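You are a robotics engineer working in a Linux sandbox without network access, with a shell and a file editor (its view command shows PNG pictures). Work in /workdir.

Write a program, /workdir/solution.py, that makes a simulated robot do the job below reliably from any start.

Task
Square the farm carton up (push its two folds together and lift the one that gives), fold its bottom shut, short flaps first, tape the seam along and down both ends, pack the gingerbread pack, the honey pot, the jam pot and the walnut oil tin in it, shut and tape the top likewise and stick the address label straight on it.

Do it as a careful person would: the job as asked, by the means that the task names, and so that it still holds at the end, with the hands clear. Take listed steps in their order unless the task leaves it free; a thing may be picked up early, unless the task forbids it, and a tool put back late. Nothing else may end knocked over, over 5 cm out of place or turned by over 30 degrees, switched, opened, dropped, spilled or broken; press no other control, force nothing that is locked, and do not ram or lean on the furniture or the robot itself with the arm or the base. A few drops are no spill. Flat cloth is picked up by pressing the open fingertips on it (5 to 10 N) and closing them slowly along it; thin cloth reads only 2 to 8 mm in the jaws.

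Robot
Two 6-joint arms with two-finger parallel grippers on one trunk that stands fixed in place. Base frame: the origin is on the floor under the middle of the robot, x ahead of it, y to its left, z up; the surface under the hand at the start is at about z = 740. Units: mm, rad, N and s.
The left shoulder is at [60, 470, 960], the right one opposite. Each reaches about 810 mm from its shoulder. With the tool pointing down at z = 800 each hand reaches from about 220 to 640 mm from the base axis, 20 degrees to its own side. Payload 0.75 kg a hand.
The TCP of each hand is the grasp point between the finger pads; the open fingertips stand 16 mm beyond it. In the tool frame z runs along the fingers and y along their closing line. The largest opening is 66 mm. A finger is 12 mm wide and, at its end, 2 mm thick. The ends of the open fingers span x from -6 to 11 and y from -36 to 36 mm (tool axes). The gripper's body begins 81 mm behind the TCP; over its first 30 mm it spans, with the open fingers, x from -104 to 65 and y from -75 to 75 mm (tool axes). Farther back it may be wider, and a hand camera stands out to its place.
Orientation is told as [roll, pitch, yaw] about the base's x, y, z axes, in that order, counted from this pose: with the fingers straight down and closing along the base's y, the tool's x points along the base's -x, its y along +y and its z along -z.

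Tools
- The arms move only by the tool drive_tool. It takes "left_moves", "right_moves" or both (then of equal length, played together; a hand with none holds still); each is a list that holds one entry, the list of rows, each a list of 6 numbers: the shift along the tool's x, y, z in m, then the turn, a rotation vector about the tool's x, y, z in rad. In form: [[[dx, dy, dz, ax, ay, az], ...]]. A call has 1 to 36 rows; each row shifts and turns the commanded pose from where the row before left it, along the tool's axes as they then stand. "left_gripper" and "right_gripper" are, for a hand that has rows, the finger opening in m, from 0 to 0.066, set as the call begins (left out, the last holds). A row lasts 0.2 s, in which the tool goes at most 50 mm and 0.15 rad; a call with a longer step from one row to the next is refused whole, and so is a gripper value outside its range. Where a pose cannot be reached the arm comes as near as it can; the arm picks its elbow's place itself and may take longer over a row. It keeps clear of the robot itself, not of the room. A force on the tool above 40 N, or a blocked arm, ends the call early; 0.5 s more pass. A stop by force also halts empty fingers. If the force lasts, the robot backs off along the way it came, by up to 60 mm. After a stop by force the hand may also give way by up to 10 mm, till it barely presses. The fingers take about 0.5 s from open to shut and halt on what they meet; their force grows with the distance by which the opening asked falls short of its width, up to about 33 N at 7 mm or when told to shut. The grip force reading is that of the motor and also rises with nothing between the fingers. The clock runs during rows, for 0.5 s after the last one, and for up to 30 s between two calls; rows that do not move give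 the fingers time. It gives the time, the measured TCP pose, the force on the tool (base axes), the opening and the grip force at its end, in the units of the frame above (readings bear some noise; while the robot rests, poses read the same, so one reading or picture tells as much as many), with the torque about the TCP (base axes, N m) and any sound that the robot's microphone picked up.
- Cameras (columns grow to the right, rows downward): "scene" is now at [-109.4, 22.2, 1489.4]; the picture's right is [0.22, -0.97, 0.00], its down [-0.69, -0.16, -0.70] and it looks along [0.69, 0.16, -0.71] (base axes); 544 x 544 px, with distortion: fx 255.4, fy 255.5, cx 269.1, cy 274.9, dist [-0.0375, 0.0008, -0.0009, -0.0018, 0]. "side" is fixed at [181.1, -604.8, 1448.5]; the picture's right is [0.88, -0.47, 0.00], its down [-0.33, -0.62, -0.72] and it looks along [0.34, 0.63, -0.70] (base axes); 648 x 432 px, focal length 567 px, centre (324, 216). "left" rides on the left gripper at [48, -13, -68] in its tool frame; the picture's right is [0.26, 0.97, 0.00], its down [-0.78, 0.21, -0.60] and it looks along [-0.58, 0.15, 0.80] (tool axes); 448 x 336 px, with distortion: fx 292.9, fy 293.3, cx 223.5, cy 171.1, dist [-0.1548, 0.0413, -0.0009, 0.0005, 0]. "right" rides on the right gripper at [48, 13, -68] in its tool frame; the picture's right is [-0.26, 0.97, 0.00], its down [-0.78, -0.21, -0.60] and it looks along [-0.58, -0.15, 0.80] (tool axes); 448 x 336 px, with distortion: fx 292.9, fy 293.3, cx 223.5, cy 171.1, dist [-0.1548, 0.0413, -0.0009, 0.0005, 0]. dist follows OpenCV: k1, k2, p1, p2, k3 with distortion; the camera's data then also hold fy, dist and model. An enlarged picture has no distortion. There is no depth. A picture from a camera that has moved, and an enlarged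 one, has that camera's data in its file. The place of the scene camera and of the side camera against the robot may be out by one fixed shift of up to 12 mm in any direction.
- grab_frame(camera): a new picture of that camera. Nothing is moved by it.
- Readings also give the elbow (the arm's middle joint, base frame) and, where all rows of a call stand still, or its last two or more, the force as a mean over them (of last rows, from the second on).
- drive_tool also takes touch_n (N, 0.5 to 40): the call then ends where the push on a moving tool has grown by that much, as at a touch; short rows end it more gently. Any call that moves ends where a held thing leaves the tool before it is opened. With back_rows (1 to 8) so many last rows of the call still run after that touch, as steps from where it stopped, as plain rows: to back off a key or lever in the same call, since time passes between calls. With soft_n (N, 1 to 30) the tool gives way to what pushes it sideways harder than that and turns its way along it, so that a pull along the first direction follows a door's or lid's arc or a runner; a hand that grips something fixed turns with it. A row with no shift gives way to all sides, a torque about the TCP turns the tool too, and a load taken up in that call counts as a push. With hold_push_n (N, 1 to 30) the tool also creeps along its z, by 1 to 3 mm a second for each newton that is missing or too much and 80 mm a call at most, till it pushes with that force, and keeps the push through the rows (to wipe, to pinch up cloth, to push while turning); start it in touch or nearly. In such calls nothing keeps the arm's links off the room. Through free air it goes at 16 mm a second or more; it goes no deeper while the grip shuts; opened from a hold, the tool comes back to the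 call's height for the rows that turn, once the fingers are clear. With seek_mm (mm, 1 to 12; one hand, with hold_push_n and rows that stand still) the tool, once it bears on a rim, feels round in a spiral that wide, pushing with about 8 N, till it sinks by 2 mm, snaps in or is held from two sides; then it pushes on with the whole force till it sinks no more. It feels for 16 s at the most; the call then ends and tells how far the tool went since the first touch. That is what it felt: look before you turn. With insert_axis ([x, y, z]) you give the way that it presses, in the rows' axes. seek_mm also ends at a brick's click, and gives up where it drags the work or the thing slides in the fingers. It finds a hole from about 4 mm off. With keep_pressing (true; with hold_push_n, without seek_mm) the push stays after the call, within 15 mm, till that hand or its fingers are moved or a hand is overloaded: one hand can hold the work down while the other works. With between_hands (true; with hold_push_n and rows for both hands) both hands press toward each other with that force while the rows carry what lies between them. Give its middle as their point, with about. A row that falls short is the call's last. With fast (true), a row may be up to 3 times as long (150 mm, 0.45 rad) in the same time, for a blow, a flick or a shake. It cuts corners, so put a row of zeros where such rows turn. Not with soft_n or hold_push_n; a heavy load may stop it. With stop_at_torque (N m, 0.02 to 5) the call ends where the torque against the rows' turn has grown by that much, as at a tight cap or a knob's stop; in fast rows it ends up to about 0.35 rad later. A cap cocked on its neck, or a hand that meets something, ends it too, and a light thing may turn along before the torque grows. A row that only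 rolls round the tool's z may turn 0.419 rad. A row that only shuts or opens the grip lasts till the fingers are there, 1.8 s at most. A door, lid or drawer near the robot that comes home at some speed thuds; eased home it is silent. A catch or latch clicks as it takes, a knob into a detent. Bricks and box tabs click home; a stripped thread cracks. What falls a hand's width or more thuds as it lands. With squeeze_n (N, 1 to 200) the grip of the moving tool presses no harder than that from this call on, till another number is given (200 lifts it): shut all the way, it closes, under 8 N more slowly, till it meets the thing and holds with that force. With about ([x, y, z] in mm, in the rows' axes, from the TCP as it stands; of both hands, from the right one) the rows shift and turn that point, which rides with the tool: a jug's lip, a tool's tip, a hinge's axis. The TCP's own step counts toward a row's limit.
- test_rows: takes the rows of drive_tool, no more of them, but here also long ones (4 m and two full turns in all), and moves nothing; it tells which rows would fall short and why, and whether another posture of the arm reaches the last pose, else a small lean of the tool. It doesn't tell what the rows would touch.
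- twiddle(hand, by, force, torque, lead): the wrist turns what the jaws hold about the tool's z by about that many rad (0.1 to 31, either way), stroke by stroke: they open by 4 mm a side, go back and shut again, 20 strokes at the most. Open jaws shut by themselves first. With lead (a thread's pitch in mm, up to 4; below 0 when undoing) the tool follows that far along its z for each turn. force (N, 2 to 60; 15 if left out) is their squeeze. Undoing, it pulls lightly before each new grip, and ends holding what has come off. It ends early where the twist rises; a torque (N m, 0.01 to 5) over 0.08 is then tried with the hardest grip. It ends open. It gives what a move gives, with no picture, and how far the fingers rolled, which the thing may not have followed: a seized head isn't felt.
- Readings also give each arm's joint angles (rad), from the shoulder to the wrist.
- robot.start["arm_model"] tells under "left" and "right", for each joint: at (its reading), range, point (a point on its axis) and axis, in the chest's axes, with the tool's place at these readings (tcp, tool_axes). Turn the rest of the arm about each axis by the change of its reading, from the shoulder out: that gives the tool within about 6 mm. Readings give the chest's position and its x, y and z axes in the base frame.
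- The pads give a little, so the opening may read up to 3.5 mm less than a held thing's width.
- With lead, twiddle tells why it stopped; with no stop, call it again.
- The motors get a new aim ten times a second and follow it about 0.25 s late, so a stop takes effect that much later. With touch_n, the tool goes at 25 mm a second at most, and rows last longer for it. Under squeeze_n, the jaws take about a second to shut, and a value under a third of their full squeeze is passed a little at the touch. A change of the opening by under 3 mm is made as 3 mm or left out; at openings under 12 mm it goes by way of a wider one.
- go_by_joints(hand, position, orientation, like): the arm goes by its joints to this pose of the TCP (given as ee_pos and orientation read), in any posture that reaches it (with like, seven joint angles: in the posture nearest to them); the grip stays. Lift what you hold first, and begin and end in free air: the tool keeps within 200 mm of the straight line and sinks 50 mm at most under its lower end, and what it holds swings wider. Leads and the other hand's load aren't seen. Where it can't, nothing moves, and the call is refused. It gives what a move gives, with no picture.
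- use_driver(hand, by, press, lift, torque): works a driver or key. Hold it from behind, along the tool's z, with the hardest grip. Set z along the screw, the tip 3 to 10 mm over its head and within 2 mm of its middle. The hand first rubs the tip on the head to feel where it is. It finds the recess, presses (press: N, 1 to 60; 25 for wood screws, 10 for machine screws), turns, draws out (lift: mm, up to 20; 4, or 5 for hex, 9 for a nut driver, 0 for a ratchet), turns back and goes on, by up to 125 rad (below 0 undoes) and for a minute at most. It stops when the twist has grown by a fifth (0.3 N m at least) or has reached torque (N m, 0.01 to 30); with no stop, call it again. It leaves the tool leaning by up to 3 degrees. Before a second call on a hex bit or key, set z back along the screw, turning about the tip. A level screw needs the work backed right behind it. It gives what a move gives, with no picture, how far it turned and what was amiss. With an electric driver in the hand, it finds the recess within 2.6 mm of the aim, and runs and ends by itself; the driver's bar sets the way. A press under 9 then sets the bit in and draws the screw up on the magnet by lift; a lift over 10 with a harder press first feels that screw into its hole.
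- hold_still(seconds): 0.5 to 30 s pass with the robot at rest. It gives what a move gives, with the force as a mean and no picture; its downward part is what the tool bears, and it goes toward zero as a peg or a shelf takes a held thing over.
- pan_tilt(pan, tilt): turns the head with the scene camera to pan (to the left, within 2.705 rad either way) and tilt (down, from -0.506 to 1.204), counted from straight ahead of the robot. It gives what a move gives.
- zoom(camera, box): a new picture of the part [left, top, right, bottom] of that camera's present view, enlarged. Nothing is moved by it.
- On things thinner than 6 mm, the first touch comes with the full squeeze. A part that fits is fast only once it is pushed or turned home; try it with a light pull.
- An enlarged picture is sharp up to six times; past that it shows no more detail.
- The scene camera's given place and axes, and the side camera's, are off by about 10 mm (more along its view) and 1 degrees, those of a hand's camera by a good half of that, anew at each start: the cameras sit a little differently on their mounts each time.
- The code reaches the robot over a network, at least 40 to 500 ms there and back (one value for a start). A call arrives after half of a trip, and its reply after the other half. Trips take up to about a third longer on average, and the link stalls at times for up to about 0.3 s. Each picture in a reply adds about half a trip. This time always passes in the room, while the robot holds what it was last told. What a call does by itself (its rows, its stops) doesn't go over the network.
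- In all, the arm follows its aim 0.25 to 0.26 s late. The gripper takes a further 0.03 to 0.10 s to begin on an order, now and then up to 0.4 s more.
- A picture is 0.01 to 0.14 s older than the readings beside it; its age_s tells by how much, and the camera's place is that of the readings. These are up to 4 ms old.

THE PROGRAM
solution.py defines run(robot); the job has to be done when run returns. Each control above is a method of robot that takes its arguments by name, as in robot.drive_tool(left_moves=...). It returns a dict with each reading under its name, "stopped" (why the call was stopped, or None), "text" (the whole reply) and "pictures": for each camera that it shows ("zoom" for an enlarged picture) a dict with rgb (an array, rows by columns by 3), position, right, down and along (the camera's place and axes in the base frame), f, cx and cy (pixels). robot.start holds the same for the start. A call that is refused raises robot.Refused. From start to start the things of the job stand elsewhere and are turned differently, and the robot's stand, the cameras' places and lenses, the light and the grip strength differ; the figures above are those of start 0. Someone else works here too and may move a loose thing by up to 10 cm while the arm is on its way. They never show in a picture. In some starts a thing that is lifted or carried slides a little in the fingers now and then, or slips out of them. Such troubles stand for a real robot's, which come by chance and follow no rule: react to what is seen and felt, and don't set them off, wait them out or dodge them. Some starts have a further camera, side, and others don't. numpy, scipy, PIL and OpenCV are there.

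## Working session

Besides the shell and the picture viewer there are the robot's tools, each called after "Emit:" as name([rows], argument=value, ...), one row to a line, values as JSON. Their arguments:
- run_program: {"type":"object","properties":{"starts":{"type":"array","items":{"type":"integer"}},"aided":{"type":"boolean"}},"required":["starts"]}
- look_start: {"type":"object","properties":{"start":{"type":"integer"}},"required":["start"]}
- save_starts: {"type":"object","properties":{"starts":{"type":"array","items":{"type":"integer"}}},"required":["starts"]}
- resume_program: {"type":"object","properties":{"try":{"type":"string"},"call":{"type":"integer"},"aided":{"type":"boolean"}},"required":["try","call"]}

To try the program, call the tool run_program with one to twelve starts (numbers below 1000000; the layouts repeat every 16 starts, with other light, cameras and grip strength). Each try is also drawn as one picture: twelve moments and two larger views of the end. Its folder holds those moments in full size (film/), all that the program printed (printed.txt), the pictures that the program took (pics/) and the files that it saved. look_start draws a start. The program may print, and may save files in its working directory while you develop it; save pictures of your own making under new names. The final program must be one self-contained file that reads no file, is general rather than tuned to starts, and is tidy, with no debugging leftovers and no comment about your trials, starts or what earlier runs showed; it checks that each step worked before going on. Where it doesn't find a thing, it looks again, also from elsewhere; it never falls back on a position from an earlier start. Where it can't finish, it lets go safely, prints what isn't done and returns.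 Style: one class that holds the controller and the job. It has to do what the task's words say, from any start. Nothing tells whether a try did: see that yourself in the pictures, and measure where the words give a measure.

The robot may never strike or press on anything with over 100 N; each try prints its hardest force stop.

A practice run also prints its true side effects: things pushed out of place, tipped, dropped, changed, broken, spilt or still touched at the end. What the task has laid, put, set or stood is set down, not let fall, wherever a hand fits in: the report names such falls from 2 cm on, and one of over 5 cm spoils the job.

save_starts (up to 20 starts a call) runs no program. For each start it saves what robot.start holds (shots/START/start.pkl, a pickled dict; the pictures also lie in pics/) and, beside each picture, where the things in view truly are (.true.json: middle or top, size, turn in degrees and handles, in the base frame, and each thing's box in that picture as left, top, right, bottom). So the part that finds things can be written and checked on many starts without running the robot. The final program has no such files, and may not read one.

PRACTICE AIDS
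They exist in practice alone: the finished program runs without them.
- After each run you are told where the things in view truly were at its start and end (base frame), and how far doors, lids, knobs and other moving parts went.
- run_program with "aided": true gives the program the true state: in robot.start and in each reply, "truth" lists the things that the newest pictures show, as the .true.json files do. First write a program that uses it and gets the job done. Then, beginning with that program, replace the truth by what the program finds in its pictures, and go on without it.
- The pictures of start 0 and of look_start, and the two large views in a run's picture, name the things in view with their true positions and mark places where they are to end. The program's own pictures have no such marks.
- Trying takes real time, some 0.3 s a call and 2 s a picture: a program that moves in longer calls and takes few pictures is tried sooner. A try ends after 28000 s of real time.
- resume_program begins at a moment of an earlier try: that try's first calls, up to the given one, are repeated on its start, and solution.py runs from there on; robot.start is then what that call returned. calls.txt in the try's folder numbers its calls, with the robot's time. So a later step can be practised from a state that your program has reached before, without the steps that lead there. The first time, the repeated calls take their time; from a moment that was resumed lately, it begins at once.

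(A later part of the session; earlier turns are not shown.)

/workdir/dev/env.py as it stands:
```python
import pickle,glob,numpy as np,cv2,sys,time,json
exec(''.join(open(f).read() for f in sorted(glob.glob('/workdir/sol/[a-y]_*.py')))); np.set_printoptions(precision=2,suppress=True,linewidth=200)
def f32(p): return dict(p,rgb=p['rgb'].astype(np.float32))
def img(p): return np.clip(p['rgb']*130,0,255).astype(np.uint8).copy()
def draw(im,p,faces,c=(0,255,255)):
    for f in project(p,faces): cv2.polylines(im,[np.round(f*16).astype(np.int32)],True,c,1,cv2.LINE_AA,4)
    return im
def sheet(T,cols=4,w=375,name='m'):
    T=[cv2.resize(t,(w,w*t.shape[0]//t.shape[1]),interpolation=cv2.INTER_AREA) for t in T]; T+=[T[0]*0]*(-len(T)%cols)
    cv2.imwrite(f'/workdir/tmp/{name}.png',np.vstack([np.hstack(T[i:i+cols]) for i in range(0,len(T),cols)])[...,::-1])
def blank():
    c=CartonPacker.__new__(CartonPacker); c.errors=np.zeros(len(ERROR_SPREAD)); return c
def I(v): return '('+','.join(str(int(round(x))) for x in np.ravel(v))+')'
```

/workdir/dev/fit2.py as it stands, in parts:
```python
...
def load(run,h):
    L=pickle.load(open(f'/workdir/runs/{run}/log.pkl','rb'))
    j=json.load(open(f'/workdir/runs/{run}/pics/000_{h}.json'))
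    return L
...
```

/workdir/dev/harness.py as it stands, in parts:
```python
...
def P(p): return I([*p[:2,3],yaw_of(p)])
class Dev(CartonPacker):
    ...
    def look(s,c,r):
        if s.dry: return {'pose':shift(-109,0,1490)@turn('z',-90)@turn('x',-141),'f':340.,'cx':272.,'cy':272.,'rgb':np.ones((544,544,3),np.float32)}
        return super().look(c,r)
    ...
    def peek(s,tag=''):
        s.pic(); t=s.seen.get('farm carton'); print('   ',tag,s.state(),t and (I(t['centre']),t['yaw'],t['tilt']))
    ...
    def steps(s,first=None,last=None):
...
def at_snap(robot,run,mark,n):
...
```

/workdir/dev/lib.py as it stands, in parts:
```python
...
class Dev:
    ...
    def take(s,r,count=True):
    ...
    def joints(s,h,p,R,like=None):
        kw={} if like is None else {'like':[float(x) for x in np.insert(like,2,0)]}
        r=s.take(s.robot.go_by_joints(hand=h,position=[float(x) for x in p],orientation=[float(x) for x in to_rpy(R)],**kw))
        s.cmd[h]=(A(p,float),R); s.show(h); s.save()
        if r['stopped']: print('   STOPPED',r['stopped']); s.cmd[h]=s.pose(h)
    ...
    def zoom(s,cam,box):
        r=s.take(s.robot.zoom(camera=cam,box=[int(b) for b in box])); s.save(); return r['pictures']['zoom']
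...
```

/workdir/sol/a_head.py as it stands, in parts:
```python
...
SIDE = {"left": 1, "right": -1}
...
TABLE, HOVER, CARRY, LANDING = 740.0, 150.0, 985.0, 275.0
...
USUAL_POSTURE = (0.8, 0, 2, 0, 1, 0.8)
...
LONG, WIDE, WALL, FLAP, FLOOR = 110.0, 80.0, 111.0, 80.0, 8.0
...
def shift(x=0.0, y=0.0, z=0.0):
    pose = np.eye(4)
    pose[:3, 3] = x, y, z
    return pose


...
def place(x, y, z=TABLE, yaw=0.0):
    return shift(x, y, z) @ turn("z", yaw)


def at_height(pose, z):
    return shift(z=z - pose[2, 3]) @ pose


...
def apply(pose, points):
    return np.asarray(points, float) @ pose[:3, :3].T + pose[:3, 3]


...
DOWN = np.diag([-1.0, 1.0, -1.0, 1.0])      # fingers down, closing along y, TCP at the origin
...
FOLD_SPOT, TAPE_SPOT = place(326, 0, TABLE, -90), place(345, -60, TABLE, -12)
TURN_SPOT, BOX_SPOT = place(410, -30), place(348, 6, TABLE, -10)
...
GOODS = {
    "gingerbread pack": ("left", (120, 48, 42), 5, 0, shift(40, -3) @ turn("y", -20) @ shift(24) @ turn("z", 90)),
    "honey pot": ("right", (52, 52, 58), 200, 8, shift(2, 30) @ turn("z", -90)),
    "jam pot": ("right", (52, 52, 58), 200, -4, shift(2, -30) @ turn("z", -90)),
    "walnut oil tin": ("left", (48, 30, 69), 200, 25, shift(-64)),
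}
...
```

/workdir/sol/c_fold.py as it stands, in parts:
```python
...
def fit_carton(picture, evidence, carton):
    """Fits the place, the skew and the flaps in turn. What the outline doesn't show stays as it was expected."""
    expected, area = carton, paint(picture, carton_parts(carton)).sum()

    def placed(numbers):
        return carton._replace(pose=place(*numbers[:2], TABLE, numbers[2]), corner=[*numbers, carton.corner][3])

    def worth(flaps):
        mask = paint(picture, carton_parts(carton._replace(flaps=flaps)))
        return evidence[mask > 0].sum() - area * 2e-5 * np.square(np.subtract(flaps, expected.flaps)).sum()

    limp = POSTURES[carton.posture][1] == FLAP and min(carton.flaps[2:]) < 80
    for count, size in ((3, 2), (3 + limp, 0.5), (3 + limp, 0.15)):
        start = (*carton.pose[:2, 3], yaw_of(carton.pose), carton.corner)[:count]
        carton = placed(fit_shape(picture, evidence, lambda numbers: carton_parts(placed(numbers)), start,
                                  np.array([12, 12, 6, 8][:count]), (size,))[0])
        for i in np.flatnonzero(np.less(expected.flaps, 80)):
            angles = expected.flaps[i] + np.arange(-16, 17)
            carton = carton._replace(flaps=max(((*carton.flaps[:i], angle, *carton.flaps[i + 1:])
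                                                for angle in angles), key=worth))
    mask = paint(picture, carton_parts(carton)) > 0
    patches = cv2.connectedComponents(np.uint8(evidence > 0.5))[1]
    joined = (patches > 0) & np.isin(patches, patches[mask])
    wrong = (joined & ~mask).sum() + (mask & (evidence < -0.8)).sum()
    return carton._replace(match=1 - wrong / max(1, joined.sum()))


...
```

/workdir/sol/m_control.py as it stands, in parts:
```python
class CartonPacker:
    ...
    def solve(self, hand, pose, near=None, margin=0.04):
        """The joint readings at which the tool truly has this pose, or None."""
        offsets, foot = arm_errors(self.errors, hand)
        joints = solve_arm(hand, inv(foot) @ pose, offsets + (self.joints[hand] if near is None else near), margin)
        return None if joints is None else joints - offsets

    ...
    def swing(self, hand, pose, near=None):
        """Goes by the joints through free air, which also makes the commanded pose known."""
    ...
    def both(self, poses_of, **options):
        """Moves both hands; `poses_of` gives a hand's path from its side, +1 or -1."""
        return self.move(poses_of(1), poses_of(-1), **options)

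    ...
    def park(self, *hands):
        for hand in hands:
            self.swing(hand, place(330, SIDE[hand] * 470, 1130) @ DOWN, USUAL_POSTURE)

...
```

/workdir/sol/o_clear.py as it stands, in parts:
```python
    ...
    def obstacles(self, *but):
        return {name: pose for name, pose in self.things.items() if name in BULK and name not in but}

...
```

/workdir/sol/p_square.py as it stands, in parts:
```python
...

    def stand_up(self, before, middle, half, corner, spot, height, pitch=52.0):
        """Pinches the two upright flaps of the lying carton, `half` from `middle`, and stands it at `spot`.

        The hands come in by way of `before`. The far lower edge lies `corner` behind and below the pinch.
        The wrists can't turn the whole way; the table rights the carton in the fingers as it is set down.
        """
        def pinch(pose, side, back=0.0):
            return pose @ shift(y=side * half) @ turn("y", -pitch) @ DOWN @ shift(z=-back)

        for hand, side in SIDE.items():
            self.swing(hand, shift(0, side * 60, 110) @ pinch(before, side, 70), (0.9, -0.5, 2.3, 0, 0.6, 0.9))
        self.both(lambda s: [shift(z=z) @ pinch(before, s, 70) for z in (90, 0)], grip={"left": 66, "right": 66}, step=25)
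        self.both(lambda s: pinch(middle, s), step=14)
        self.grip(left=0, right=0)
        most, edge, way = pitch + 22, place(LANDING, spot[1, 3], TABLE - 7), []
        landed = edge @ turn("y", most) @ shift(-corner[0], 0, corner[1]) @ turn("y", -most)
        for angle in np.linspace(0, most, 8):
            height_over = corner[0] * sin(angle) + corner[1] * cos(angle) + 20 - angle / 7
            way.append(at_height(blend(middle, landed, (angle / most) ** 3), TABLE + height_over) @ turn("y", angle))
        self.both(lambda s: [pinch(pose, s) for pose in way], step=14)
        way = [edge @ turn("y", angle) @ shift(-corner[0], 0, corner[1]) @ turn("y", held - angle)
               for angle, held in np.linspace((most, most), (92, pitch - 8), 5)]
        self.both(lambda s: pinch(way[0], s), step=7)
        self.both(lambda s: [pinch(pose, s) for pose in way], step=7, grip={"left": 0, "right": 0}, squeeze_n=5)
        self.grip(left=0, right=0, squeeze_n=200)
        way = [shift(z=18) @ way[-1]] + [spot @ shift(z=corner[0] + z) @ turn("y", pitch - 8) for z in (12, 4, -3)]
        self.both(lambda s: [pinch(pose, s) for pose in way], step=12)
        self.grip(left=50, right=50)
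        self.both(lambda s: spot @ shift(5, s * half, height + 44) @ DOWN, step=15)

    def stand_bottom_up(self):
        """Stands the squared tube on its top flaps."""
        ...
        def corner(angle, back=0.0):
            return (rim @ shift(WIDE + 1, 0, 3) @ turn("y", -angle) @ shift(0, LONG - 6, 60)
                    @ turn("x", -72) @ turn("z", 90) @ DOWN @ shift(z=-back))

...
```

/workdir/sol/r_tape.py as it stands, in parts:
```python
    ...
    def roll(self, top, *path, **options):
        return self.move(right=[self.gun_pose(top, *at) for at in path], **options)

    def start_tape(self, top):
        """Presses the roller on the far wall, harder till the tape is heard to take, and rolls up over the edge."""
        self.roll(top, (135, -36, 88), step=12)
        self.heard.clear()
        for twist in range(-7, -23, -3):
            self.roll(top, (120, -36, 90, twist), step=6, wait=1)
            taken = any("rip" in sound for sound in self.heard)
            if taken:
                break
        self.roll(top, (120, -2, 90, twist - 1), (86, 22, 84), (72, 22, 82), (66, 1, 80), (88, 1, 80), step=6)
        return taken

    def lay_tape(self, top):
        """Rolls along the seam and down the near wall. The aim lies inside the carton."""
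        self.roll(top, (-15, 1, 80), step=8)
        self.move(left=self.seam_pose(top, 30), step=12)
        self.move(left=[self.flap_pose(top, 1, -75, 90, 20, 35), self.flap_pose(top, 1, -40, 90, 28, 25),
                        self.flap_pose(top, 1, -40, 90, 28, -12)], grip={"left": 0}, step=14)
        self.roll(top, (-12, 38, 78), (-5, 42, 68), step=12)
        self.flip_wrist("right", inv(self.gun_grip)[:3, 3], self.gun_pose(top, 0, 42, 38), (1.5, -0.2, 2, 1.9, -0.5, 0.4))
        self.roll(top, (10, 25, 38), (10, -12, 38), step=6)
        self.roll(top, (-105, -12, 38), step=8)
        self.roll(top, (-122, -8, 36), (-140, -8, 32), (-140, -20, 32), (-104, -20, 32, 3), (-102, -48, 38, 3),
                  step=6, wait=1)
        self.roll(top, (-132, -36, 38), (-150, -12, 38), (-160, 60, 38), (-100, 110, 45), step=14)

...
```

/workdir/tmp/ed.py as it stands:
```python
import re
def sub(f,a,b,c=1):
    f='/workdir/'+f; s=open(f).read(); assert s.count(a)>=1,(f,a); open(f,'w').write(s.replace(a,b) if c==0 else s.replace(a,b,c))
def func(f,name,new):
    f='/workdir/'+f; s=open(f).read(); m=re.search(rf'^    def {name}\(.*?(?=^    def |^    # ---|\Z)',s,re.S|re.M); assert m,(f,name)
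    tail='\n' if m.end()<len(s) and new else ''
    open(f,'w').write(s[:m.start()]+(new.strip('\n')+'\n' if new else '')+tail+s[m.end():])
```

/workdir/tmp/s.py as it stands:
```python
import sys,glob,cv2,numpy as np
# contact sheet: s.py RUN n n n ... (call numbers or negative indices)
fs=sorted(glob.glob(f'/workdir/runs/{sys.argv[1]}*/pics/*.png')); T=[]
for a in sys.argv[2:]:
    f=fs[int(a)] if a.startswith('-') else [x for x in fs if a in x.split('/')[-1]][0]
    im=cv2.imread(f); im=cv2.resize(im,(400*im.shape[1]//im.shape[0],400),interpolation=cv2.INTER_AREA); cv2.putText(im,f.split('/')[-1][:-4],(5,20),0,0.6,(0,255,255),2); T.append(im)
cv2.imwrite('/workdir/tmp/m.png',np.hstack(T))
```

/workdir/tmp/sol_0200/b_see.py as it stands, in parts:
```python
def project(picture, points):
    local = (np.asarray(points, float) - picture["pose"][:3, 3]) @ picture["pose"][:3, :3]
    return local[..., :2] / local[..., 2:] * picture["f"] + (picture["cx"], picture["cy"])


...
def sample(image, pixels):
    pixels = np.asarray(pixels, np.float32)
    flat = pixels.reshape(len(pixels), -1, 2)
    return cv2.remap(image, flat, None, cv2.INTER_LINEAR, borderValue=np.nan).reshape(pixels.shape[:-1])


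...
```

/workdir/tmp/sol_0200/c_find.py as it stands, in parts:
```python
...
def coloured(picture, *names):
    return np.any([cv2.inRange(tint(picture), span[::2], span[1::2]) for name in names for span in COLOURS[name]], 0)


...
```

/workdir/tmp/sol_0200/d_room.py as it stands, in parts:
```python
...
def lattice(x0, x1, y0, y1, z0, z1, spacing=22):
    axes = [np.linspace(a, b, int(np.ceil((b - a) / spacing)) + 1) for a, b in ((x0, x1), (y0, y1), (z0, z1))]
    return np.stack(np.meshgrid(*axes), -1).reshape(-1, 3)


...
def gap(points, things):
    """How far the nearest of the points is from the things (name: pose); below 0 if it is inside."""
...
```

View /workdir/tmp/m.png

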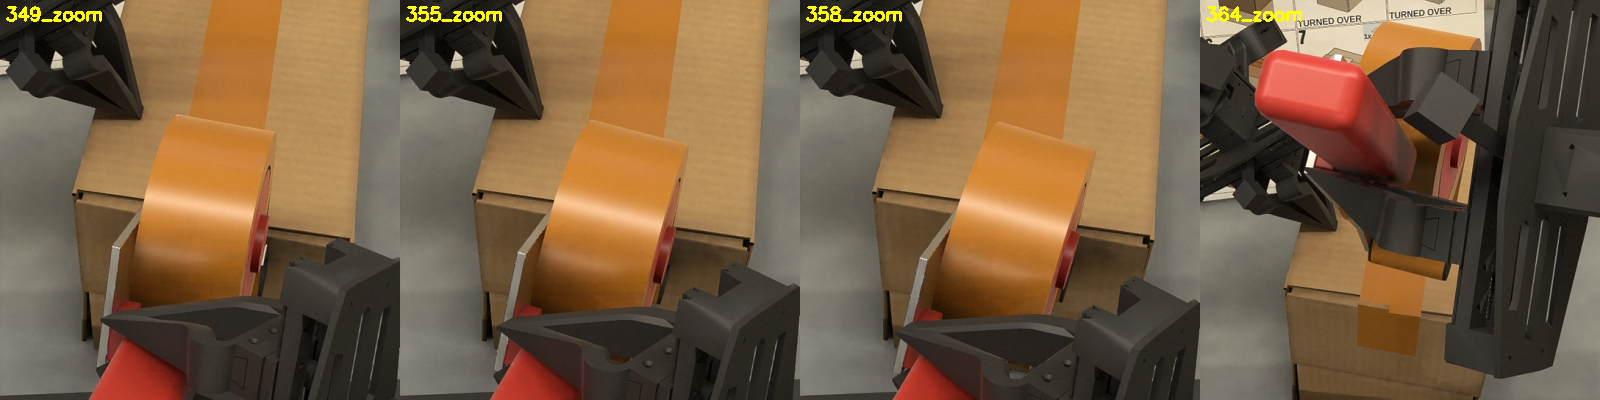

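```bash
cd /workdir; sed -n 1,44p sol/c_fold.py; python3 - <<'E'
exec(open('tmp/ed.py').read())
func('sol/r_tape.py','start_tape','''    def press_on_wall(self, top, at, twists):
        """Presses the roller on a wall, harder till the tape is heard to take. Gives the last twist, and if it took."""
        self.heard.clear()
        for twist in twists:
            self.roll(top, (*at, twist), step=6, wait=1)
            if any("rip" in sound for sound in self.heard):
                return twist, True
        return twist, False

    def start_tape(self, top):
        """Sticks the tape's end on the far wall and rolls up over the edge."""
        self.roll(top, (135, -36, 88), step=12)
        twist, taken = self.press_on_wall(top, (120, -36, 90), range(-7, -23, -3))
        self.roll(top, (120, -2, 90, twist - 1), (86, 22, 84), (72, 22, 82), (66, 1, 80), (88, 1, 80), step=6)
        return taken
''')
sub('sol/r_tape.py','''        self.roll(top, (-122, -8, 36), (-140, -8, 32), (-140, -20, 32), (-104, -20, 32, 3), (-102, -48, 38, 3),
                  step=6, wait=1)
''','''        self.roll(top, (-122, -8, 36), (-140, -8, 32), (-140, -17, 32), step=6, wait=1)
        twist, _ = self.press_on_wall(top, (-111, -17, 32), range(3, 13, 3))
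        self.roll(top, (-109, -50, 38, twist + 1), step=5, wait=1)
''')
E
python3 tmp/f.py 115_start26 tip_over stand_up 2>&1 | tail -24; sed -n 449,468p runs/115_start26/calls.txt | tr '\n' ';'; python3 tmp/s.py 115_start26 -6 -5 -4 -3
```

```text
# The carton's own frame has x along the seam and z toward the end that is worked on. For each way that it
# stands: that frame over its place on the table, and how far the flaps at the other end stand out.
POSTURES = {"on its side": (shift(WALL / 2, 0, 2) @ turn("z", -90) @ turn("x", 90), FLAP),
            "bottom up": (shift(z=FLAP), FLAP),
            "on its end": (shift(WALL / 2, 0, LONG + 3) @ turn("y", -90), 2),
            "upright": (shift(z=2), 2)}

# The flaps: left, right, far and near. Their angles count inward from straight.
FLAP_HINGES = [turn("z", yaw) @ shift(out, 0, z) for yaw, out, z in
               ((90, WIDE + 2, WALL + 2), (-90, WIDE + 2, WALL + 2), (0, LONG + 1.5, WALL - 2), (180, LONG + 1.5, WALL - 2))]
FLAP_SHAPES = [block(-1.5, 1.5, -half, half, 0, FLAP) for half in (LONG, LONG, WIDE - 2, WIDE - 2)]
OPEN, SPLAYED, SHUT = (0, 0, 0, 0), (-50, -50, 0, 0), (90, 90, 90, 90)
SPRUNG = ((45, 45, 85, 85), (45, 0, 85, 85), (90, 45, 85, 85), (45, 90, 85, 85))
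Carton = namedtuple("Carton", "posture pose corner flaps match")


def carton_parts(carton):
    """The body and the four flaps; `corner` is the angle between the walls."""
    frame, legs = POSTURES[carton.posture]
    skew = np.eye(4)
    skew[:2, 1] = cos(carton.corner), sin(carton.corner)
    parts = [block(-LONG - 2.5, LONG + 2.5, -WIDE - 3, WIDE + 3, -legs, WALL + 1)]
    parts += [apply(hinge @ turn("y", -angle), flap) for hinge, flap, angle in zip(FLAP_HINGES, FLAP_SHAPES, carton.flaps)]
    return apply(carton.pose @ frame @ skew @ shift(y=(WIDE + 2) * (carton.posture == "on its side")), parts)


def fit_carton(picture, evidence, carton):
    """Fits the place, the skew and the flaps in turn. What the outline doesn't show stays as it was expected."""
    expected, area = carton, paint(picture, carton_parts(carton)).sum()

    def placed(numbers):
        return carton._replace(pose=place(*numbers[:2], TABLE, numbers[2]), corner=[*numbers, carton.corner][3])

    def worth(flaps):
        mask = paint(picture, carton_parts(carton._replace(flaps=flaps)))
        return evidence[mask > 0].sum() - area * 2e-5 * np.square(np.subtract(flaps, expected.flaps)).sum()

    limp = POSTURES[carton.posture][1] == FLAP and min(carton.flaps[2:]) < 80
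    for count, size in ((3, 2), (3 + limp, 0.5), (3 + limp, 0.15)):
        start = (*carton.pose[:2, 3], yaw_of(carton.pose), carton.corner)[:count]
        carton = placed(fit_shape(picture, evidence, lambda numbers: carton_parts(placed(numbers)), start,
                                  np.array([12, 12, 6, 8][:count]), (size,))[0])
 157 l tip(252,-21,832) e(-1,2,-2) F(0,4,2) 157 r tip(253,-245,832) e(-1,-1,-2) F(-2,-7,4)
 158 l tip(256,-21,832) e(2,3,-2) F(-2,8,6) 158 r tip(254,-244,832) e(0,0,-3) F(-2,-7,2)
 159 l tip(267,111,1013) e(2,1,-1) F(8,-10,2) 159 r tip(265,-112,1013) e(0,-2,-1) F(-8,-10,-6)
 160 l tip(267,113,1000) e(1,3,4) F(3,-5,13) 160 r tip(264,-109,1005) e(-1,1,9) F(5,5,24)
 161 l tip(400,112,976) e(4,2,8) F(-1,2,10) 161 r tip(399,-110,977) e(3,0,9) F(3,3,13)
 162 l tip(401,112,975) e(5,2,7) F(2,0,13) 162 r tip(399,-110,976) e(3,0,7) F(3,3,15)
 163 l tip(360,110,977) e(4,0,0) F(6,-6,9) 163 r tip(360,-111,978) e(4,-1,2) F(6,6,8)
 164 l tip(357,108,976) e(0,-2,0) F(5,-4,4) 164 r tip(356,-110,975) e(0,0,-1) F(4,4,3)
 165 l tip(359,111,1038) e(0,1,-1) F(-8,10,-5) 165 r tip(359,-111,1038) e(0,-1,-1) F(-10,-11,-6)
 443 l tip(351,44,874) e(-1,1,-1) F(2,0,2) 443 r tip(309,-171,875) e(-1,0,0) F(2,2,4)
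 444 l tip(347,20,874) e(0,1,-1) F(-5,7,2) 444 r tip(314,-147,873) e(0,-1,-2) F(-5,-7,2)
 445 l tip(414,55,880) e(4,1,-4) F(-12,16,3) 445 r tip(418,-115,881) e(8,-1,-3) F(-13,-16,2)
 446 l tip(407,79,881) e(-3,-10,-3) F(10,-6,-6) 446 r tip(413,-139,883) e(3,10,-1) F(11,5,-6)
 447 l tip(410,125,991) e(0,-9,-3) F(10,-5,-1) 447 r tip(414,-184,993) e(4,10,-1) F(12,3,0)
 453 l tip(258,43,888) e(-3,-3,1) F(-1,-2,4) 453 r tip(262,-117,888) e(-2,1,0) F(0,3,4)
 454 l tip(317,48,844) e(0,1,0) F(-3,8,3) 454 r tip(318,-117,844) e(-1,0,0) F(-3,-8,3)
 455 l tip(318,47,843) e(1,0,-1) F(-3,8,4) 455 r tip(319,-116,844) e(0,1,0) F(-4,-8,4)
 456 l tip(333,87,931) e(-1,-1,2) F(-11,10,0) 456 r tip(335,-77,931) e(1,-1,2) F(-12,-14,-2)
 457 l tip(331,86,921) e(-3,-2,9) F(1,-4,18) 457 r tip(334,-76,921) e(0,0,9) F(6,6,20)
 458 l tip(395,86,898) e(-4,-2,16) F(0,-3,12) 458 r tip(398,-77,894) e(-1,-1,12) F(5,5,6)
 459 l tip(396,85,899) e(-3,-3,17) F(0,-2,12) 459 r tip(399,-78,895) e(-1,-2,13) F(4,4,8)
 460 l tip(366,87,893) e(2,1,3) F(4,-1,12) 460 r tip(336,-74,893) e(0,1,3) F(5,4,12)
 461 l tip(362,86,888) e(-3,0,-3) F(2,-2,4) 461 r tip(334,-74,889) e(-2,1,-2) F(-1,-2,2)
 462 l tip(367,87,959) e(-1,1,0) F(-8,10,-4) 462 r tip(338,-75,960) e(-1,0,1) F(-8,-9,-4)
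449 882.1 s go_by_joints;450 882.2 s zoom;451 885.1 s go_by_joints;452 887.6 s go_by_joints;453 889.7 s drive_tool;454 891.4 s drive_tool;455 893.3 s drive_tool;456 897.2 s drive_tool;457 898.5 s drive_tool;458 901.8 s drive_tool;459 903.2 s drive_tool;460 905.9 s drive_tool;461 907.8 s drive_tool;462 909.5 s drive_tool;463 911.4 s go_by_joints;464 913.3 s go_by_joints;465 913.5 s zoom;466 914.2 s zoom;467 920.8 s go_by_joints;468 921.0 s grab_frame;
```

View /workdir/tmp/m.png

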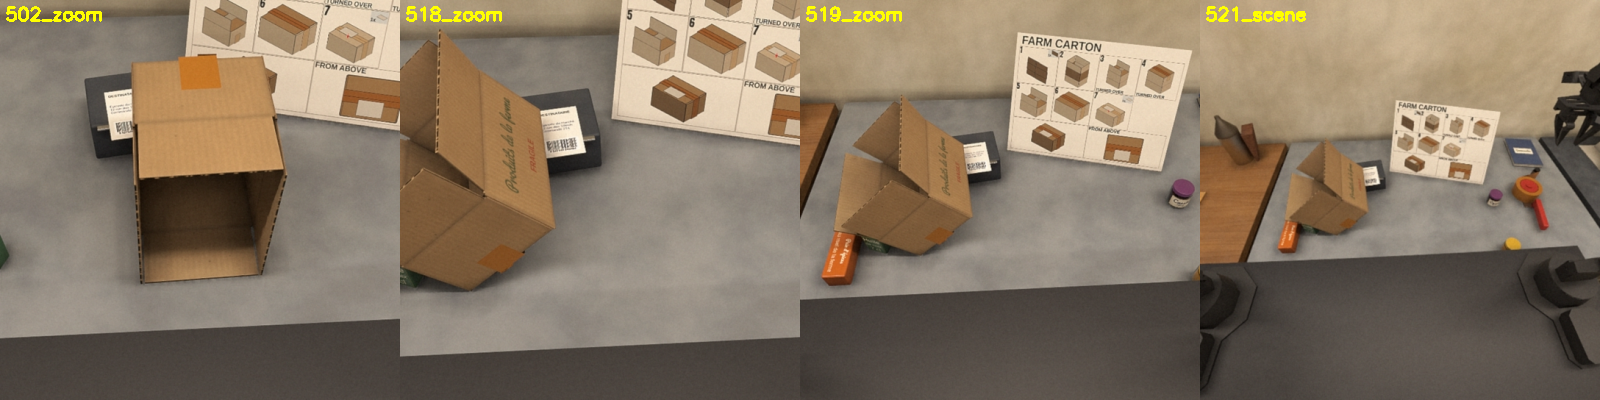

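```bash
cd /workdir; dev/b 6 <<'E'
@safely
def run(robot):
    d=at_snap(robot,'115_start26','taped',461)
    d.peek(); d.look((350,0,860),260)
    d.both(lambda s: BOX_SPOT @ shift(5, s * 82, WALL+FLAP + 44) @ DOWN, step=15)
    d.peek(); d.look((350,0,860),260); print(d.joints['left'], d.solve('left',place(330, 470, 1130) @ DOWN, USUAL_POSTURE))
    d.park('left'); d.peek(); d.look((350,0,860),260)
E
```

```text
dry ok
```

Emit:
resume_program(try="115_start26", call=461, aided=true)

```text
start 26: the program ran to its end; ended at 913 s after 8 calls; force stops 0; side effects: none; picture: runs/118_start26/film.png
truly, at the start (base frame, mm): farm carton middle [274.0, -55.0, 742.0], turned -68.0 degrees; gingerbread pack middle [279.0, 168.0, 761.0], turned 160.0 degrees; farm carton inside top [228.0, -74.0, 823.0], turned -68.0 degrees; honey pot middle [214.0, -417.0, 769.0], turned 2.0 degrees; jam pot middle [308.0, -415.0, 769.0], turned -97.0 degrees; walnut oil tin middle [340.0, 261.0, 774.0], turned 65.0 degrees; address label middle [539.0, 67.0, 815.0], turned -81.0 degrees; farm carton left top flap middle [348.0, 8.0, 748.0], turned to 0.0 degrees (shut 90.0, open 0.0); farm carton back wall middle [334.0, -203.0, 751.0], turned to 178.0 degrees (shut 90.0, open 0.0); farm carton left wall middle [262.0, -27.0, 748.0], turned to 2.0 degrees (shut 90.0, open 0.0); farm carton front top flap middle [363.0, -18.0, 742.0], turned to 0.0 degrees (shut 90.0, open 0.0); farm carton back top flap middle [424.0, -166.0, 751.0], turned to 0.0 degrees (shut 90.0, open 0.0); farm carton back bottom flap middle [245.0, -239.0, 751.0], turned to 0.0 degrees (shut 90.0, open 0.0); farm carton left bottom flap middle [177.0, -62.0, 748.0], turned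 to 0.0 degrees (shut 90.0, open 0.0); farm carton front bottom flap middle [185.0, -91.0, 742.0], turned to 0.0 degrees (shut 90.0, open 0.0); label feeder middle [572.0, 72.0, 777.0], turned -81.0 degrees
truly, at the end (base frame, mm): farm carton middle [494.0, 143.0, 864.0], turned -155.0 degrees; gingerbread pack middle [307.0, 352.0, 761.0], turned -180.0 degrees; farm carton inside top [472.0, 189.0, 783.0], turned -155.0 degrees; honey pot middle [214.0, -417.0, 769.0], turned 2.0 degrees; jam pot middle [436.0, -432.0, 769.0], turned -98.0 degrees; walnut oil tin middle [341.0, 286.0, 774.0], turned 78.0 degrees; address label middle [539.0, 67.0, 815.0], turned -81.0 degrees; farm carton right wall middle [359.0, 161.0, 827.0], turned to 87.6 degrees (shut 90.0, open 0.0); farm carton right top flap middle [341.0, 199.0, 910.0], turned to 0.2 degrees (shut 90.0, open 0.0); farm carton front top flap middle [480.0, 173.0, 954.0], turned to -15.3 degrees (shut 90.0, open 0.0); farm carton back top flap middle [405.0, 321.0, 870.0], turned to -15.3 degrees (shut 90.0, open 0.0); farm carton front bottom flap middle [489.0, 153.0, 796.0], turned to 89.7 degrees (shut 90.0, open 0.0); label feeder middle [572.0, 72.0, 777.0], turned -81.0 degrees; farm carton left top flap middle [544.0, 293.0, 910.0], turned to 0.1 degrees (shut 90.0, open 0.0); farm carton back bottom flap middle [452.0, 217.0, 759.0], turned to 90.2 degrees (shut 90.0, open 0.0); leaflet middle [679.0, -241.0, 873.0], turned -104.0 degrees
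truly, parts that move: farm carton left top flap turns from 90 (shut) to 0 (open) degrees: 0 at the start, 0 to 0.1 on the way, 0.1 at the end; farm carton back wall turns from 90 (shut) to 0 (open) degrees: 178 at the start, 48.9 to 178 on the way, 92.4 at the end; farm carton left wall turns from 90 (shut) to 0 (open) degrees: 2 at the start, 2 to 131.1 on the way, 87.6 at the end; farm carton front top flap turns from 90 (shut) to 0 (open) degrees: 0 at the start, -15.3 to 9.4 on the way, -15.3 at the end; farm carton back top flap turns from 90 (shut) to 0 (open) degrees: 0 at the start, -15.3 to 13.4 on the way, -15.3 at the end; farm carton back bottom flap turns from 90 (shut) to 0 (open) degrees: 0 at the start, -10.7 to 90.3 on the way, 90.2 at the end; farm carton left bottom flap turns from 90 (shut) to 0 (open) degrees: 0 at the start, -1 to 115.5 on the way, 89.9 at the end; farm carton front bottom flap turns from 90 (shut) to 0 (open) degrees: 0 at the start, -9.6 to 90.3 on the way, 89.7 at the end
     bb=90 bt=-1 bw=92 fb=90 ft=2 lt=-0 lw=88 rt=0 rw=88 ('(373,-76,833)', 173.0, 88)
     bb=90 bt=-1 bw=92 fb=90 ft=2 lb=90 lt=-0 lw=88 rt=0 ('(373,-76,833)', 173.0, 88)
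[0.9  0.47 1.18 0.02 1.43 0.73] [-0.02 -0.28  1.64  0.03  1.73 -0.01]
     bb=90 bt=-15 fb=90 ft=-15 lt=0 rb=90 rt=0 rw=88 ('(494,143,864)', -155.0, 117)
```

```bash
cd /workdir; python3 tmp/s.py 118_start26 -5 -3 -1
```

```text
(no output)
```

View /workdir/tmp/m.png

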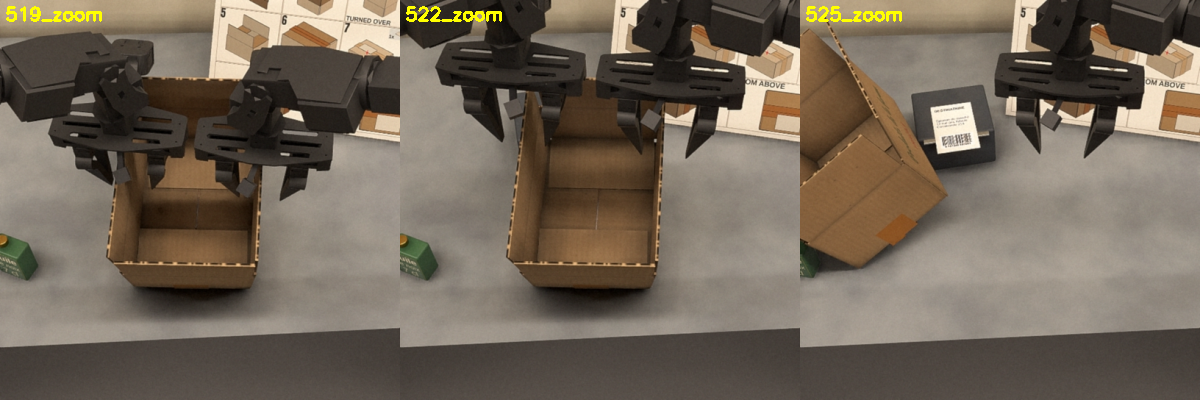

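```bash
cd /workdir; python3 - <<'E'
exec(open('tmp/ed.py').read())
sub('sol/c_fold.py','''    return carton._replace(match=1 - wrong / max(1, joined.sum()))''','''    return carton._replace(match=(joined.sum() - wrong) / max(1, joined.sum(), area / 3))''')
sub('sol/p_square.py','''        most, edge, way = pitch + 22, place(LANDING, spot[1, 3], TABLE - 7), []
''','''        covered, others = lattice(0, 2 * corner[1] + 40, -half - 12, half + 12, 17, 77), self.obstacles()
        edge = min((place(LANDING, spot[1, 3] - aside, TABLE - 7) for aside in range(0, 121, 15)),
                   key=lambda edge: -min(0, gap(apply(edge, covered), others)))
        most, way = pitch + 22, []
''')
sub('sol/p_square.py','''        self.both(lambda s: spot @ shift(5, s * half, height + 44) @ DOWN, step=15)
''','''        self.both(lambda s: spot @ shift(5, s * half, height + 44) @ DOWN, step=15)
        self.both(lambda s: at_height(spot @ shift(5, s * (half + 10)), 1090) @ DOWN)
''')
E
grep -n "def paint" -A8 sol/b_see.py; cat tmp/all.py; python3 - <<'E'
import pickle,numpy as np
L=pickle.load(open('/workdir/dev/lay.pkl','rb'))
for i in range(16):
    t=L[i]; print(i,*[(k[:6],t[k][:2,3].round().astype(int).tolist(),int(np.degrees(np.arctan2(t[k][1,0],t[k][0,0])))) for k in ('label','poster','tape gun')])
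E
```

```text
45:def paint(picture, parts):
46-    """Where these convex parts cover the picture."""
47-    mask = np.zeros(picture["rgb"].shape[:2], np.uint8)
48-    for corners in np.round(project(picture, parts).clip(-2000, 2000) * 16).astype(np.int32):
49-        cv2.fillConvexPoly(mask, cv2.convexHull(corners), 1, shift=4)
50-    return mask
51-
52-
53-def outline(picture, faces, spacing=5.0):
# dry-run the whole job on all layouts; print failures and the worst strain of the named steps
import sys; names=sys.argv[1:]; sys.argv=sys.argv[:1]
exec(open('/workdir/dev/strain.py').read())
for n in range(16):
    class Fake:
        start=pickle.load(open('/workdir/shots/12/start.pkl','rb')); number=n
        def __getattr__(s,name): return lambda **k:{'stopped':None,'text':'','pictures':{'scene':None}}
    d=S(Fake()); d.rec={}; d.stage=''; o=''
    d.park(*SIDE); d.carton=Carton('bottom up',TAPE_SPOT,90,SHUT,1); d.swing('left',d.seam_pose(d.upper_face(),-8),USUAL_POSTURE); L=pickle.load(open('/workdir/dev/lay.pkl','rb'))[n]
    try:
        with contextlib.redirect_stdout(io.StringIO()):
            d.tape(d.upper_face()); d.carton=Carton('upright',BOX_SPOT,90,SHUT,1); o=d.plan_label(L['label']); d.stick_label()
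    except Failed as e: o=f'{o} FAIL {e} {[f.name for f in traceback.extract_tb(e.__traceback__)][2:4]}'
    print(n,o,*[f"{who} F{max(v[0] for v in r.values()):.0f} m{min(v[1] for v in r.values()):.2f} g{min(v[2] for v in r.values()):.0f}" for (st,who),r in d.rec.items() if who in names])
0 ('label', [545, 270], -11) ('poster', [721, 45], -1) ('tape g', [455, -436], 4)
1 ('label', [548, 150], 0) ('poster', [760, -171], 2) ('tape g', [478, -558], 6)
2 ('label', [556, 194], 0) ('poster', [684, 27], 4) ('tape g', [498, -454], 1)
3 ('label', [483, 211], 27) ('poster', [642, -123], -6) ('tape g', [349, -500], -1)
4 ('label', [533, 188], 24) ('poster', [640, 0], 0) ('tape g', [414, -443], 4)
5 ('label', [473, 260], 9) ('poster', [651, -160], 7) ('tape g', [398, -516], 9)
6 ('label', [384, 306], 13) ('poster', [540, 17], 6) ('tape g', [398, -383], 9)
7 ('label', [470, 191], -3) ('poster', [724, -112], -3) ('tape g', [426, -564], 5)
8 ('label', [547, 197], 6) ('poster', [766, -132], 3) ('tape g', [466, -510], 5)
9 ('label', [448, 257], 15) ('poster', [615, 79], -7) ('tape g', [466, -489], -9)
10 ('label', [539, 67], 8) ('poster', [593, -219], -13) ('tape g', [430, -586], -8)
11 ('label', [538, 275], -32) ('poster', [568, -187], 0) ('tape g', [344, -482], -8)
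12 ('label', [514, 202], 2) ('poster', [743, -119], 1) ('tape g', [422, -518], 4)
13 ('label', [521, 265], 15) ('poster', [587, -122], 14) ('tape g', [452, -415], 5)
14 ('label', [639, 120], 24) ('poster', [673, -263], 10) ('tape g', [529, -605], -4)
15 ('label', [475, 213], 1) ('poster', [540, -124], 7) ('tape g', [462, -470], -4)
```

```bash
cd /workdir; python3 - <<'E'
exec(open('tmp/ed.py').read())
sub('sol/p_square.py','''        covered, others = lattice(0, 2 * corner[1] + 40, -half - 12, half + 12, 17, 77), self.obstacles()
        edge = min((place(LANDING, spot[1, 3] - aside, TABLE - 7) for aside in range(0, 121, 15)),
                   key=lambda edge: -min(0, gap(apply(edge, covered), others)))
        most, way = pitch + 22, []
''','''        most, edge, way = pitch + 22, self.landing(spot, 2 * corner[1], half), []
''')
sub('sol/p_square.py','''    def stand_up(self, before''','''    def landing(self, spot, depth, half):
        """Where the carton's edge is to come down: in front of `spot`, or right of it if something is in the way."""
        covered = lattice(0, depth + 40, -half - 12, half + 12, 17, 77)
        return min((place(LANDING, spot[1, 3] - aside, TABLE - 7) for aside in range(0, 121, 15)),
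                   key=lambda edge: -edge[1, 3] / 20 - min(0, gap(apply(edge, covered), self.obstacles(*GOODS))))

    def stand_up(self, before''')
E
dev/b 10 <<'E'
@safely
def run(robot):
    d=Dev(robot); d.verbose=0; d.steps()
E
python3 - <<'E'
import sys; sys.argv=sys.argv[:1]
exec(open('/workdir/dev/env.py').read())
L=pickle.load(open('/workdir/dev/lay.pkl','rb'))
class X(CartonPacker):
    def __init__(s): pass
for i in range(16):
    x=X(); x.things=dict(L[i]); print(i,x.landing(BOX_SPOT,232,82)[1,3],x.landing(FOLD_SPOT,212,110)[1,3],end=' | ')
E
python3 dev/strain.py 10 | grep -E "stand_up|lay_tape|press_on|start_tape|label"
```

```text
DRY FAIL Failed("the left hand can't reach [ 268.  -12. 1027.]") ['run:try: f(robot)', 'run:d=Dev(robot); d.verbose=0; d.steps()', 'steps:try: S[k]()']
0 6.0 0.0 | 1 -9.0 -45.0 | 2 6.0 0.0 | 3 6.0 0.0 | 4 6.0 0.0 | 5 6.0 0.0 | 6 6.0 -30.0 | 7 6.0 0.0 | 8 6.0 0.0 | 9 6.0 0.0 | 10 -99.0 -120.0 | 11 6.0 0.0 | 12 6.0 0.0 | 13 -84.0 0.0 | 14 6.0 0.0 | 15 6.0 0.0 | FAIL the left hand can't reach [ 268.  -12. 1027.] ['fold_bottom', 'change_carton', 'stand_bottom_up', 'stand_up', 'both', 'move', 'move', 'plan_rows', 'plan_rows']
squared  stand_up           l F 33 j3=1.25 m0.52(j2) gap  12 | r F 21 j3=2.53 m0.57(j3) gap  12 |
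```

```bash
cd /workdir; python3 - <<'E'
exec(open('tmp/ed.py').read())
sub('sol/p_square.py','self.landing(spot, 2 * corner[1], half)','self.landing(spot, half)')
sub('sol/p_square.py','def landing(self, spot, depth, half)','def landing(self, spot, half)')
sub('sol/p_square.py','lattice(0, depth + 40, -half - 12, half + 12, 17, 77)','lattice(0, 2 * (LONG + WIDE - half) + 36, -half - 12, half + 12, 17, 77)')
E
dev/b 10 -r
python3 - <<'E'
import sys; sys.argv=sys.argv[:1]
exec(open('/workdir/dev/env.py').read())
L=pickle.load(open('/workdir/dev/lay.pkl','rb'))
class X(CartonPacker):
    def __init__(s): pass
for i in range(16):
    x=X(); x.things=dict(L[i]); print(i,x.landing(BOX_SPOT,82)[1,3],x.landing(FOLD_SPOT,110)[1,3],end=' | ')
E
python3 dev/strain.py 10 | grep -E "FAIL|stand_up|lay_tape|press_on|start_tape|label"
```

```text
DRY FAIL Failed("the left hand can't reach [335.  -8. 947.]") ['run:try: f(robot)', 'run:d=Dev(robot); d.verbose=0; d.steps()', 'steps:try: S[k]()']
0 6.0 0.0 | 1 -9.0 0.0 | 2 6.0 0.0 | 3 6.0 0.0 | 4 6.0 0.0 | 5 6.0 0.0 | 6 6.0 0.0 | 7 6.0 0.0 | 8 6.0 0.0 | 9 6.0 0.0 | 10 -99.0 0.0 | 11 6.0 0.0 | 12 6.0 0.0 | 13 6.0 0.0 | 14 6.0 0.0 | 15 6.0 0.0 | FAIL the left hand can't reach [335.  -8. 947.] ['turn_over', 'change_carton', 'turn_upright', 'stand_up', 'both', 'move', 'move', 'plan_rows', 'plan_rows']
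squared  stand_up           l F 39 j3=1.04 m0.37(j5) gap  12 | r F 39 j3=1.04 m0.37(j5) gap  12 |
folded   start_tape         r F 52 j3=0.90 m0.66(j6) gap 313 |
folded   press_on_wall      r F 44 j3=1.04 m0.70(j2) gap 145 |
folded   lay_tape           r F 29 j3=1.46 m0.45(j6) gap 131 | l F 33 j3=1.23 m0.66(j2) gap 125 |
taped    stand_up           l F 24 j3=1.69 m0.67(j2) gap  23 | r F 22 j3=2.04 m0.78(j6) gap  23 |
```

```bash
cd /workdir; sed -n 1,44p sol/b_see.py; python3 - <<'E'
exec(open('tmp/ed.py').read())
func('sol/p_square.py','landing','''    def landing(self, spot, half):
        """Where the carton's edge is to come down: nearer if something is in the way, as far as table is seen."""
        covered = lattice(0, 2 * (LONG + WIDE - half) + 26, -half - 12, half + 12, 17, 77)
        edge = place(LANDING, spot[1, 3], TABLE - 7)
        while gap(apply(edge, covered), self.obstacles(*GOODS)) < 0 and edge[0, 3] > 240:
            picture = self.look((250, spot[1, 3], TABLE), 160)
            strip = project(picture, apply(edge, lattice(max(-45, 228 - edge[0, 3]), -10, -half, half, 7, 7, 5)))
            if np.mean(sample(np.float32(coloured(picture, "grey")), strip)) < 0.9:
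                break
            edge = shift(-12) @ edge
        return edge
''')
sub('sol/p_square.py','''        most, edge, way = pitch + 22, self.landing(spot, half), []
''','''        most, way = pitch + 22, []
''')
sub('sol/p_square.py','''        for hand, side in SIDE.items():
            self.swing(hand, shift(0, side * 60, 110)''','''        edge = self.landing(spot, half)
        for hand, side in SIDE.items():
            self.swing(hand, shift(0, side * 60, 110)''')
E
dev/b 10 <<'E'
@safely
def run(robot):
    d=Dev(robot,'115_start26','taped'); d.verbose=0; L=d.landing
    def landing(*a):
        e=L(*a); print('landing',P(e)); return e
    d.landing=landing; d.steps('taped')
E
python3 dev/strain.py 10 | grep -E "FAIL|stand_up"
```

```text
def project(picture, points):
    local = (np.asarray(points, float) - picture["pose"][:3, 3]) @ picture["pose"][:3, :3]
    return local[..., :2] / local[..., 2:] * picture["f"] + (picture["cx"], picture["cy"])


def on_level(picture, pixels, z):
    """Where the rays through these pixels meet the height z."""
    flat = (np.asarray(pixels, float) - (picture["cx"], picture["cy"])) / picture["f"]
    rays = np.concatenate([flat, np.ones_like(flat[..., :1])], -1) @ picture["pose"][:3, :3].T
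    eye = picture["pose"][:3, 3]
    return eye + rays * (z - eye[2]) / rays[..., 2:]


def sample(image, pixels):
    pixels = np.asarray(pixels, np.float32)
    flat = pixels.reshape(len(pixels), -1, 2)
    return cv2.remap(image, flat, None, cv2.INTER_LINEAR, borderValue=np.nan).reshape(pixels.shape[:-1])


def prism(lower, upper):
    """The side faces between two rings of points."""
    lower, upper = np.asarray(lower, float), np.asarray(upper, float)
    return np.stack([lower, np.roll(lower, -1, 0), np.roll(upper, -1, 0), upper], 1)


def rectangle(x0, x1, y0, y1, z):
    return np.array([(x0, y0, z), (x1, y0, z), (x1, y1, z), (x0, y1, z)], float)


def block(x0, x1, y0, y1, z0, z1):
    return np.concatenate([rectangle(x0, x1, y0, y1, z0), rectangle(x0, x1, y0, y1, z1)])


def drum(x, y, radius, z0, z1):
    return np.array([(x + radius * cos(a), y + radius * sin(a), z) for z in (z0, z1) for a in range(0, 360, 20)])


def shape(*parts):
    """Convex parts, each given by its corners, as one array."""
    return np.array([np.resize(part, (max(map(len, parts)), 3)) for part in parts])


dry ok
resume 115_start26 440
squared  stand_up           l F 39 j3=1.04 m0.37(j5) gap  12 | r F 39 j3=1.04 m0.37(j5) gap  12 |
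taped    stand_up           l F 62 j3=0.70 m0.29(j5) gap  23 | r F 51 j3=0.81 m0.33(j5) gap  23 |
```

```bash
cd /workdir; python3 - <<'E'
exec(open('tmp/ed.py').read())
sub('sol/p_square.py','''        self.both(lambda s: at_height(spot @ shift(5, s * (half + 10)), 1090) @ DOWN)
''','''        self.both(lambda s: spot @ shift(-25, s * (half + 45), height + 95) @ DOWN, step=20)
''')
E
dev/b 10 -r; python3 dev/strain.py 10 | grep -E "FAIL|stand_up"
```

```text
dry ok
resume 115_start26 440
squared  stand_up           l F 39 j3=1.04 m0.41(j5) gap  12 | r F 39 j3=1.04 m0.41(j5) gap  12 |
taped    stand_up           l F 36 j3=1.13 m0.52(j5) gap  23 | r F 39 j3=1.07 m0.50(j5) gap  23 |
```

Emit:
resume_program(try="115_start26", call=440, aided=true)

```text
start 26: the program ran to its end; ended at 1302 s after 218 calls; force stops 0; side effects: none; picture: runs/119_start26/film.png
truly, at the start (base frame, mm): farm carton middle [274.0, -55.0, 742.0], turned -68.0 degrees; gingerbread pack middle [279.0, 168.0, 761.0], turned 160.0 degrees; farm carton inside top [228.0, -74.0, 823.0], turned -68.0 degrees; honey pot middle [214.0, -417.0, 769.0], turned 2.0 degrees; jam pot middle [308.0, -415.0, 769.0], turned -97.0 degrees; walnut oil tin middle [340.0, 261.0, 774.0], turned 65.0 degrees; address label middle [539.0, 67.0, 815.0], turned -81.0 degrees; farm carton left top flap middle [348.0, 8.0, 748.0], turned to 0.0 degrees (shut 90.0, open 0.0); farm carton back wall middle [334.0, -203.0, 751.0], turned to 178.0 degrees (shut 90.0, open 0.0); farm carton left wall middle [262.0, -27.0, 748.0], turned to 2.0 degrees (shut 90.0, open 0.0); farm carton front top flap middle [363.0, -18.0, 742.0], turned to 0.0 degrees (shut 90.0, open 0.0); farm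 carton back top flap middle [424.0, -166.0, 751.0], turned to 0.0 degrees (shut 90.0, open 0.0); farm carton back bottom flap middle [245.0, -239.0, 751.0], turned to 0.0 degrees (shut 90.0, open 0.0); farm carton left bottom flap middle [177.0, -62.0, 748.0], turned to 0.0 degrees (shut 90.0, open 0.0); farm carton front bottom flap middle [185.0, -91.0, 742.0], turned to 0.0 degrees (shut 90.0, open 0.0); label feeder middle [572.0, 72.0, 777.0], turned -81.0 degrees
truly, at the end (base frame, mm): farm carton middle [350.0, -188.0, 797.0], turned 169.0 degrees; gingerbread pack middle [426.0, -120.0, 768.0], turned -102.0 degrees; farm carton inside top [366.0, -107.0, 748.0], turned 169.0 degrees; honey pot middle [370.0, -80.0, 772.0], turned -98.0 degrees; jam pot middle [359.0, -138.0, 772.0], turned -93.0 degrees; walnut oil tin middle [304.0, -97.0, 782.0], turned -12.0 degrees; address label middle [374.0, -74.0, 855.0], turned -104.0 degrees; red tape gun middle [434.0, -585.0, 769.0], turned -8.0 degrees; farm carton front top flap middle [358.0, -148.0, 853.0], turned to 90.1 degrees (shut 90.0, open 0.0)
truly, parts that move: farm carton left top flap turns from 90 (shut) to 0 (open) degrees: 0 at the start, 0 to 112.8 on the way, 90 at the end; farm carton back wall turns from 90 (shut) to 0 (open) degrees: 178 at the start, 48.9 to 178 on the way, 92.2 at the end; farm carton left wall turns from 90 (shut) to 0 (open) degrees: 2 at the start, 2 to 131.1 on the way, 87.8 at the end; farm carton front top flap turns from 90 (shut) to 0 (open) degrees: 0 at the start, -99.3 to 90.3 on the way, 90.1 at the end; farm carton back top flap turns from 90 (shut) to 0 (open) degrees: 0 at the start, -97.1 to 90.3 on the way, 90.3 at the end; farm carton back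 bottom flap turns from 90 (shut) to 0 (open) degrees: 0 at the start, -10.7 to 90.3 on the way, 90 at the end; farm carton left bottom flap turns from 90 (shut) to 0 (open) degrees: 0 at the start, -1 to 115.5 on the way, 89.7 at the end; farm carton front bottom flap turns from 90 (shut) to 0 (open) degrees: 0 at the start, -9.6 to 90.3 on the way, 90 at the end
landing (251,6,0)
== over 468 == packed 544  gun (-181,33,-11) (0,3,2)  gun (-190,33,-9) (0,3,-1) == taped2 608 583:r 584:rr 585:rr 590:r 591:rrr 593:r 594:r 595:snap == label 656
     ft=90 ('(350,-188,797)', 169.0, 90)
```

```bash
cd /workdir; python3 - <<'E'
import glob,cv2,numpy as np
T=[]
for r in ('119_start26','115_start30','115_start20'):
    f=sorted(glob.glob(f'runs/{r}/pics/*zoom.png'))[-1]; T.append(cv2.imread(f))
cv2.imwrite('tmp/m.png',np.hstack(T))
E
```

```text
(no output)
```

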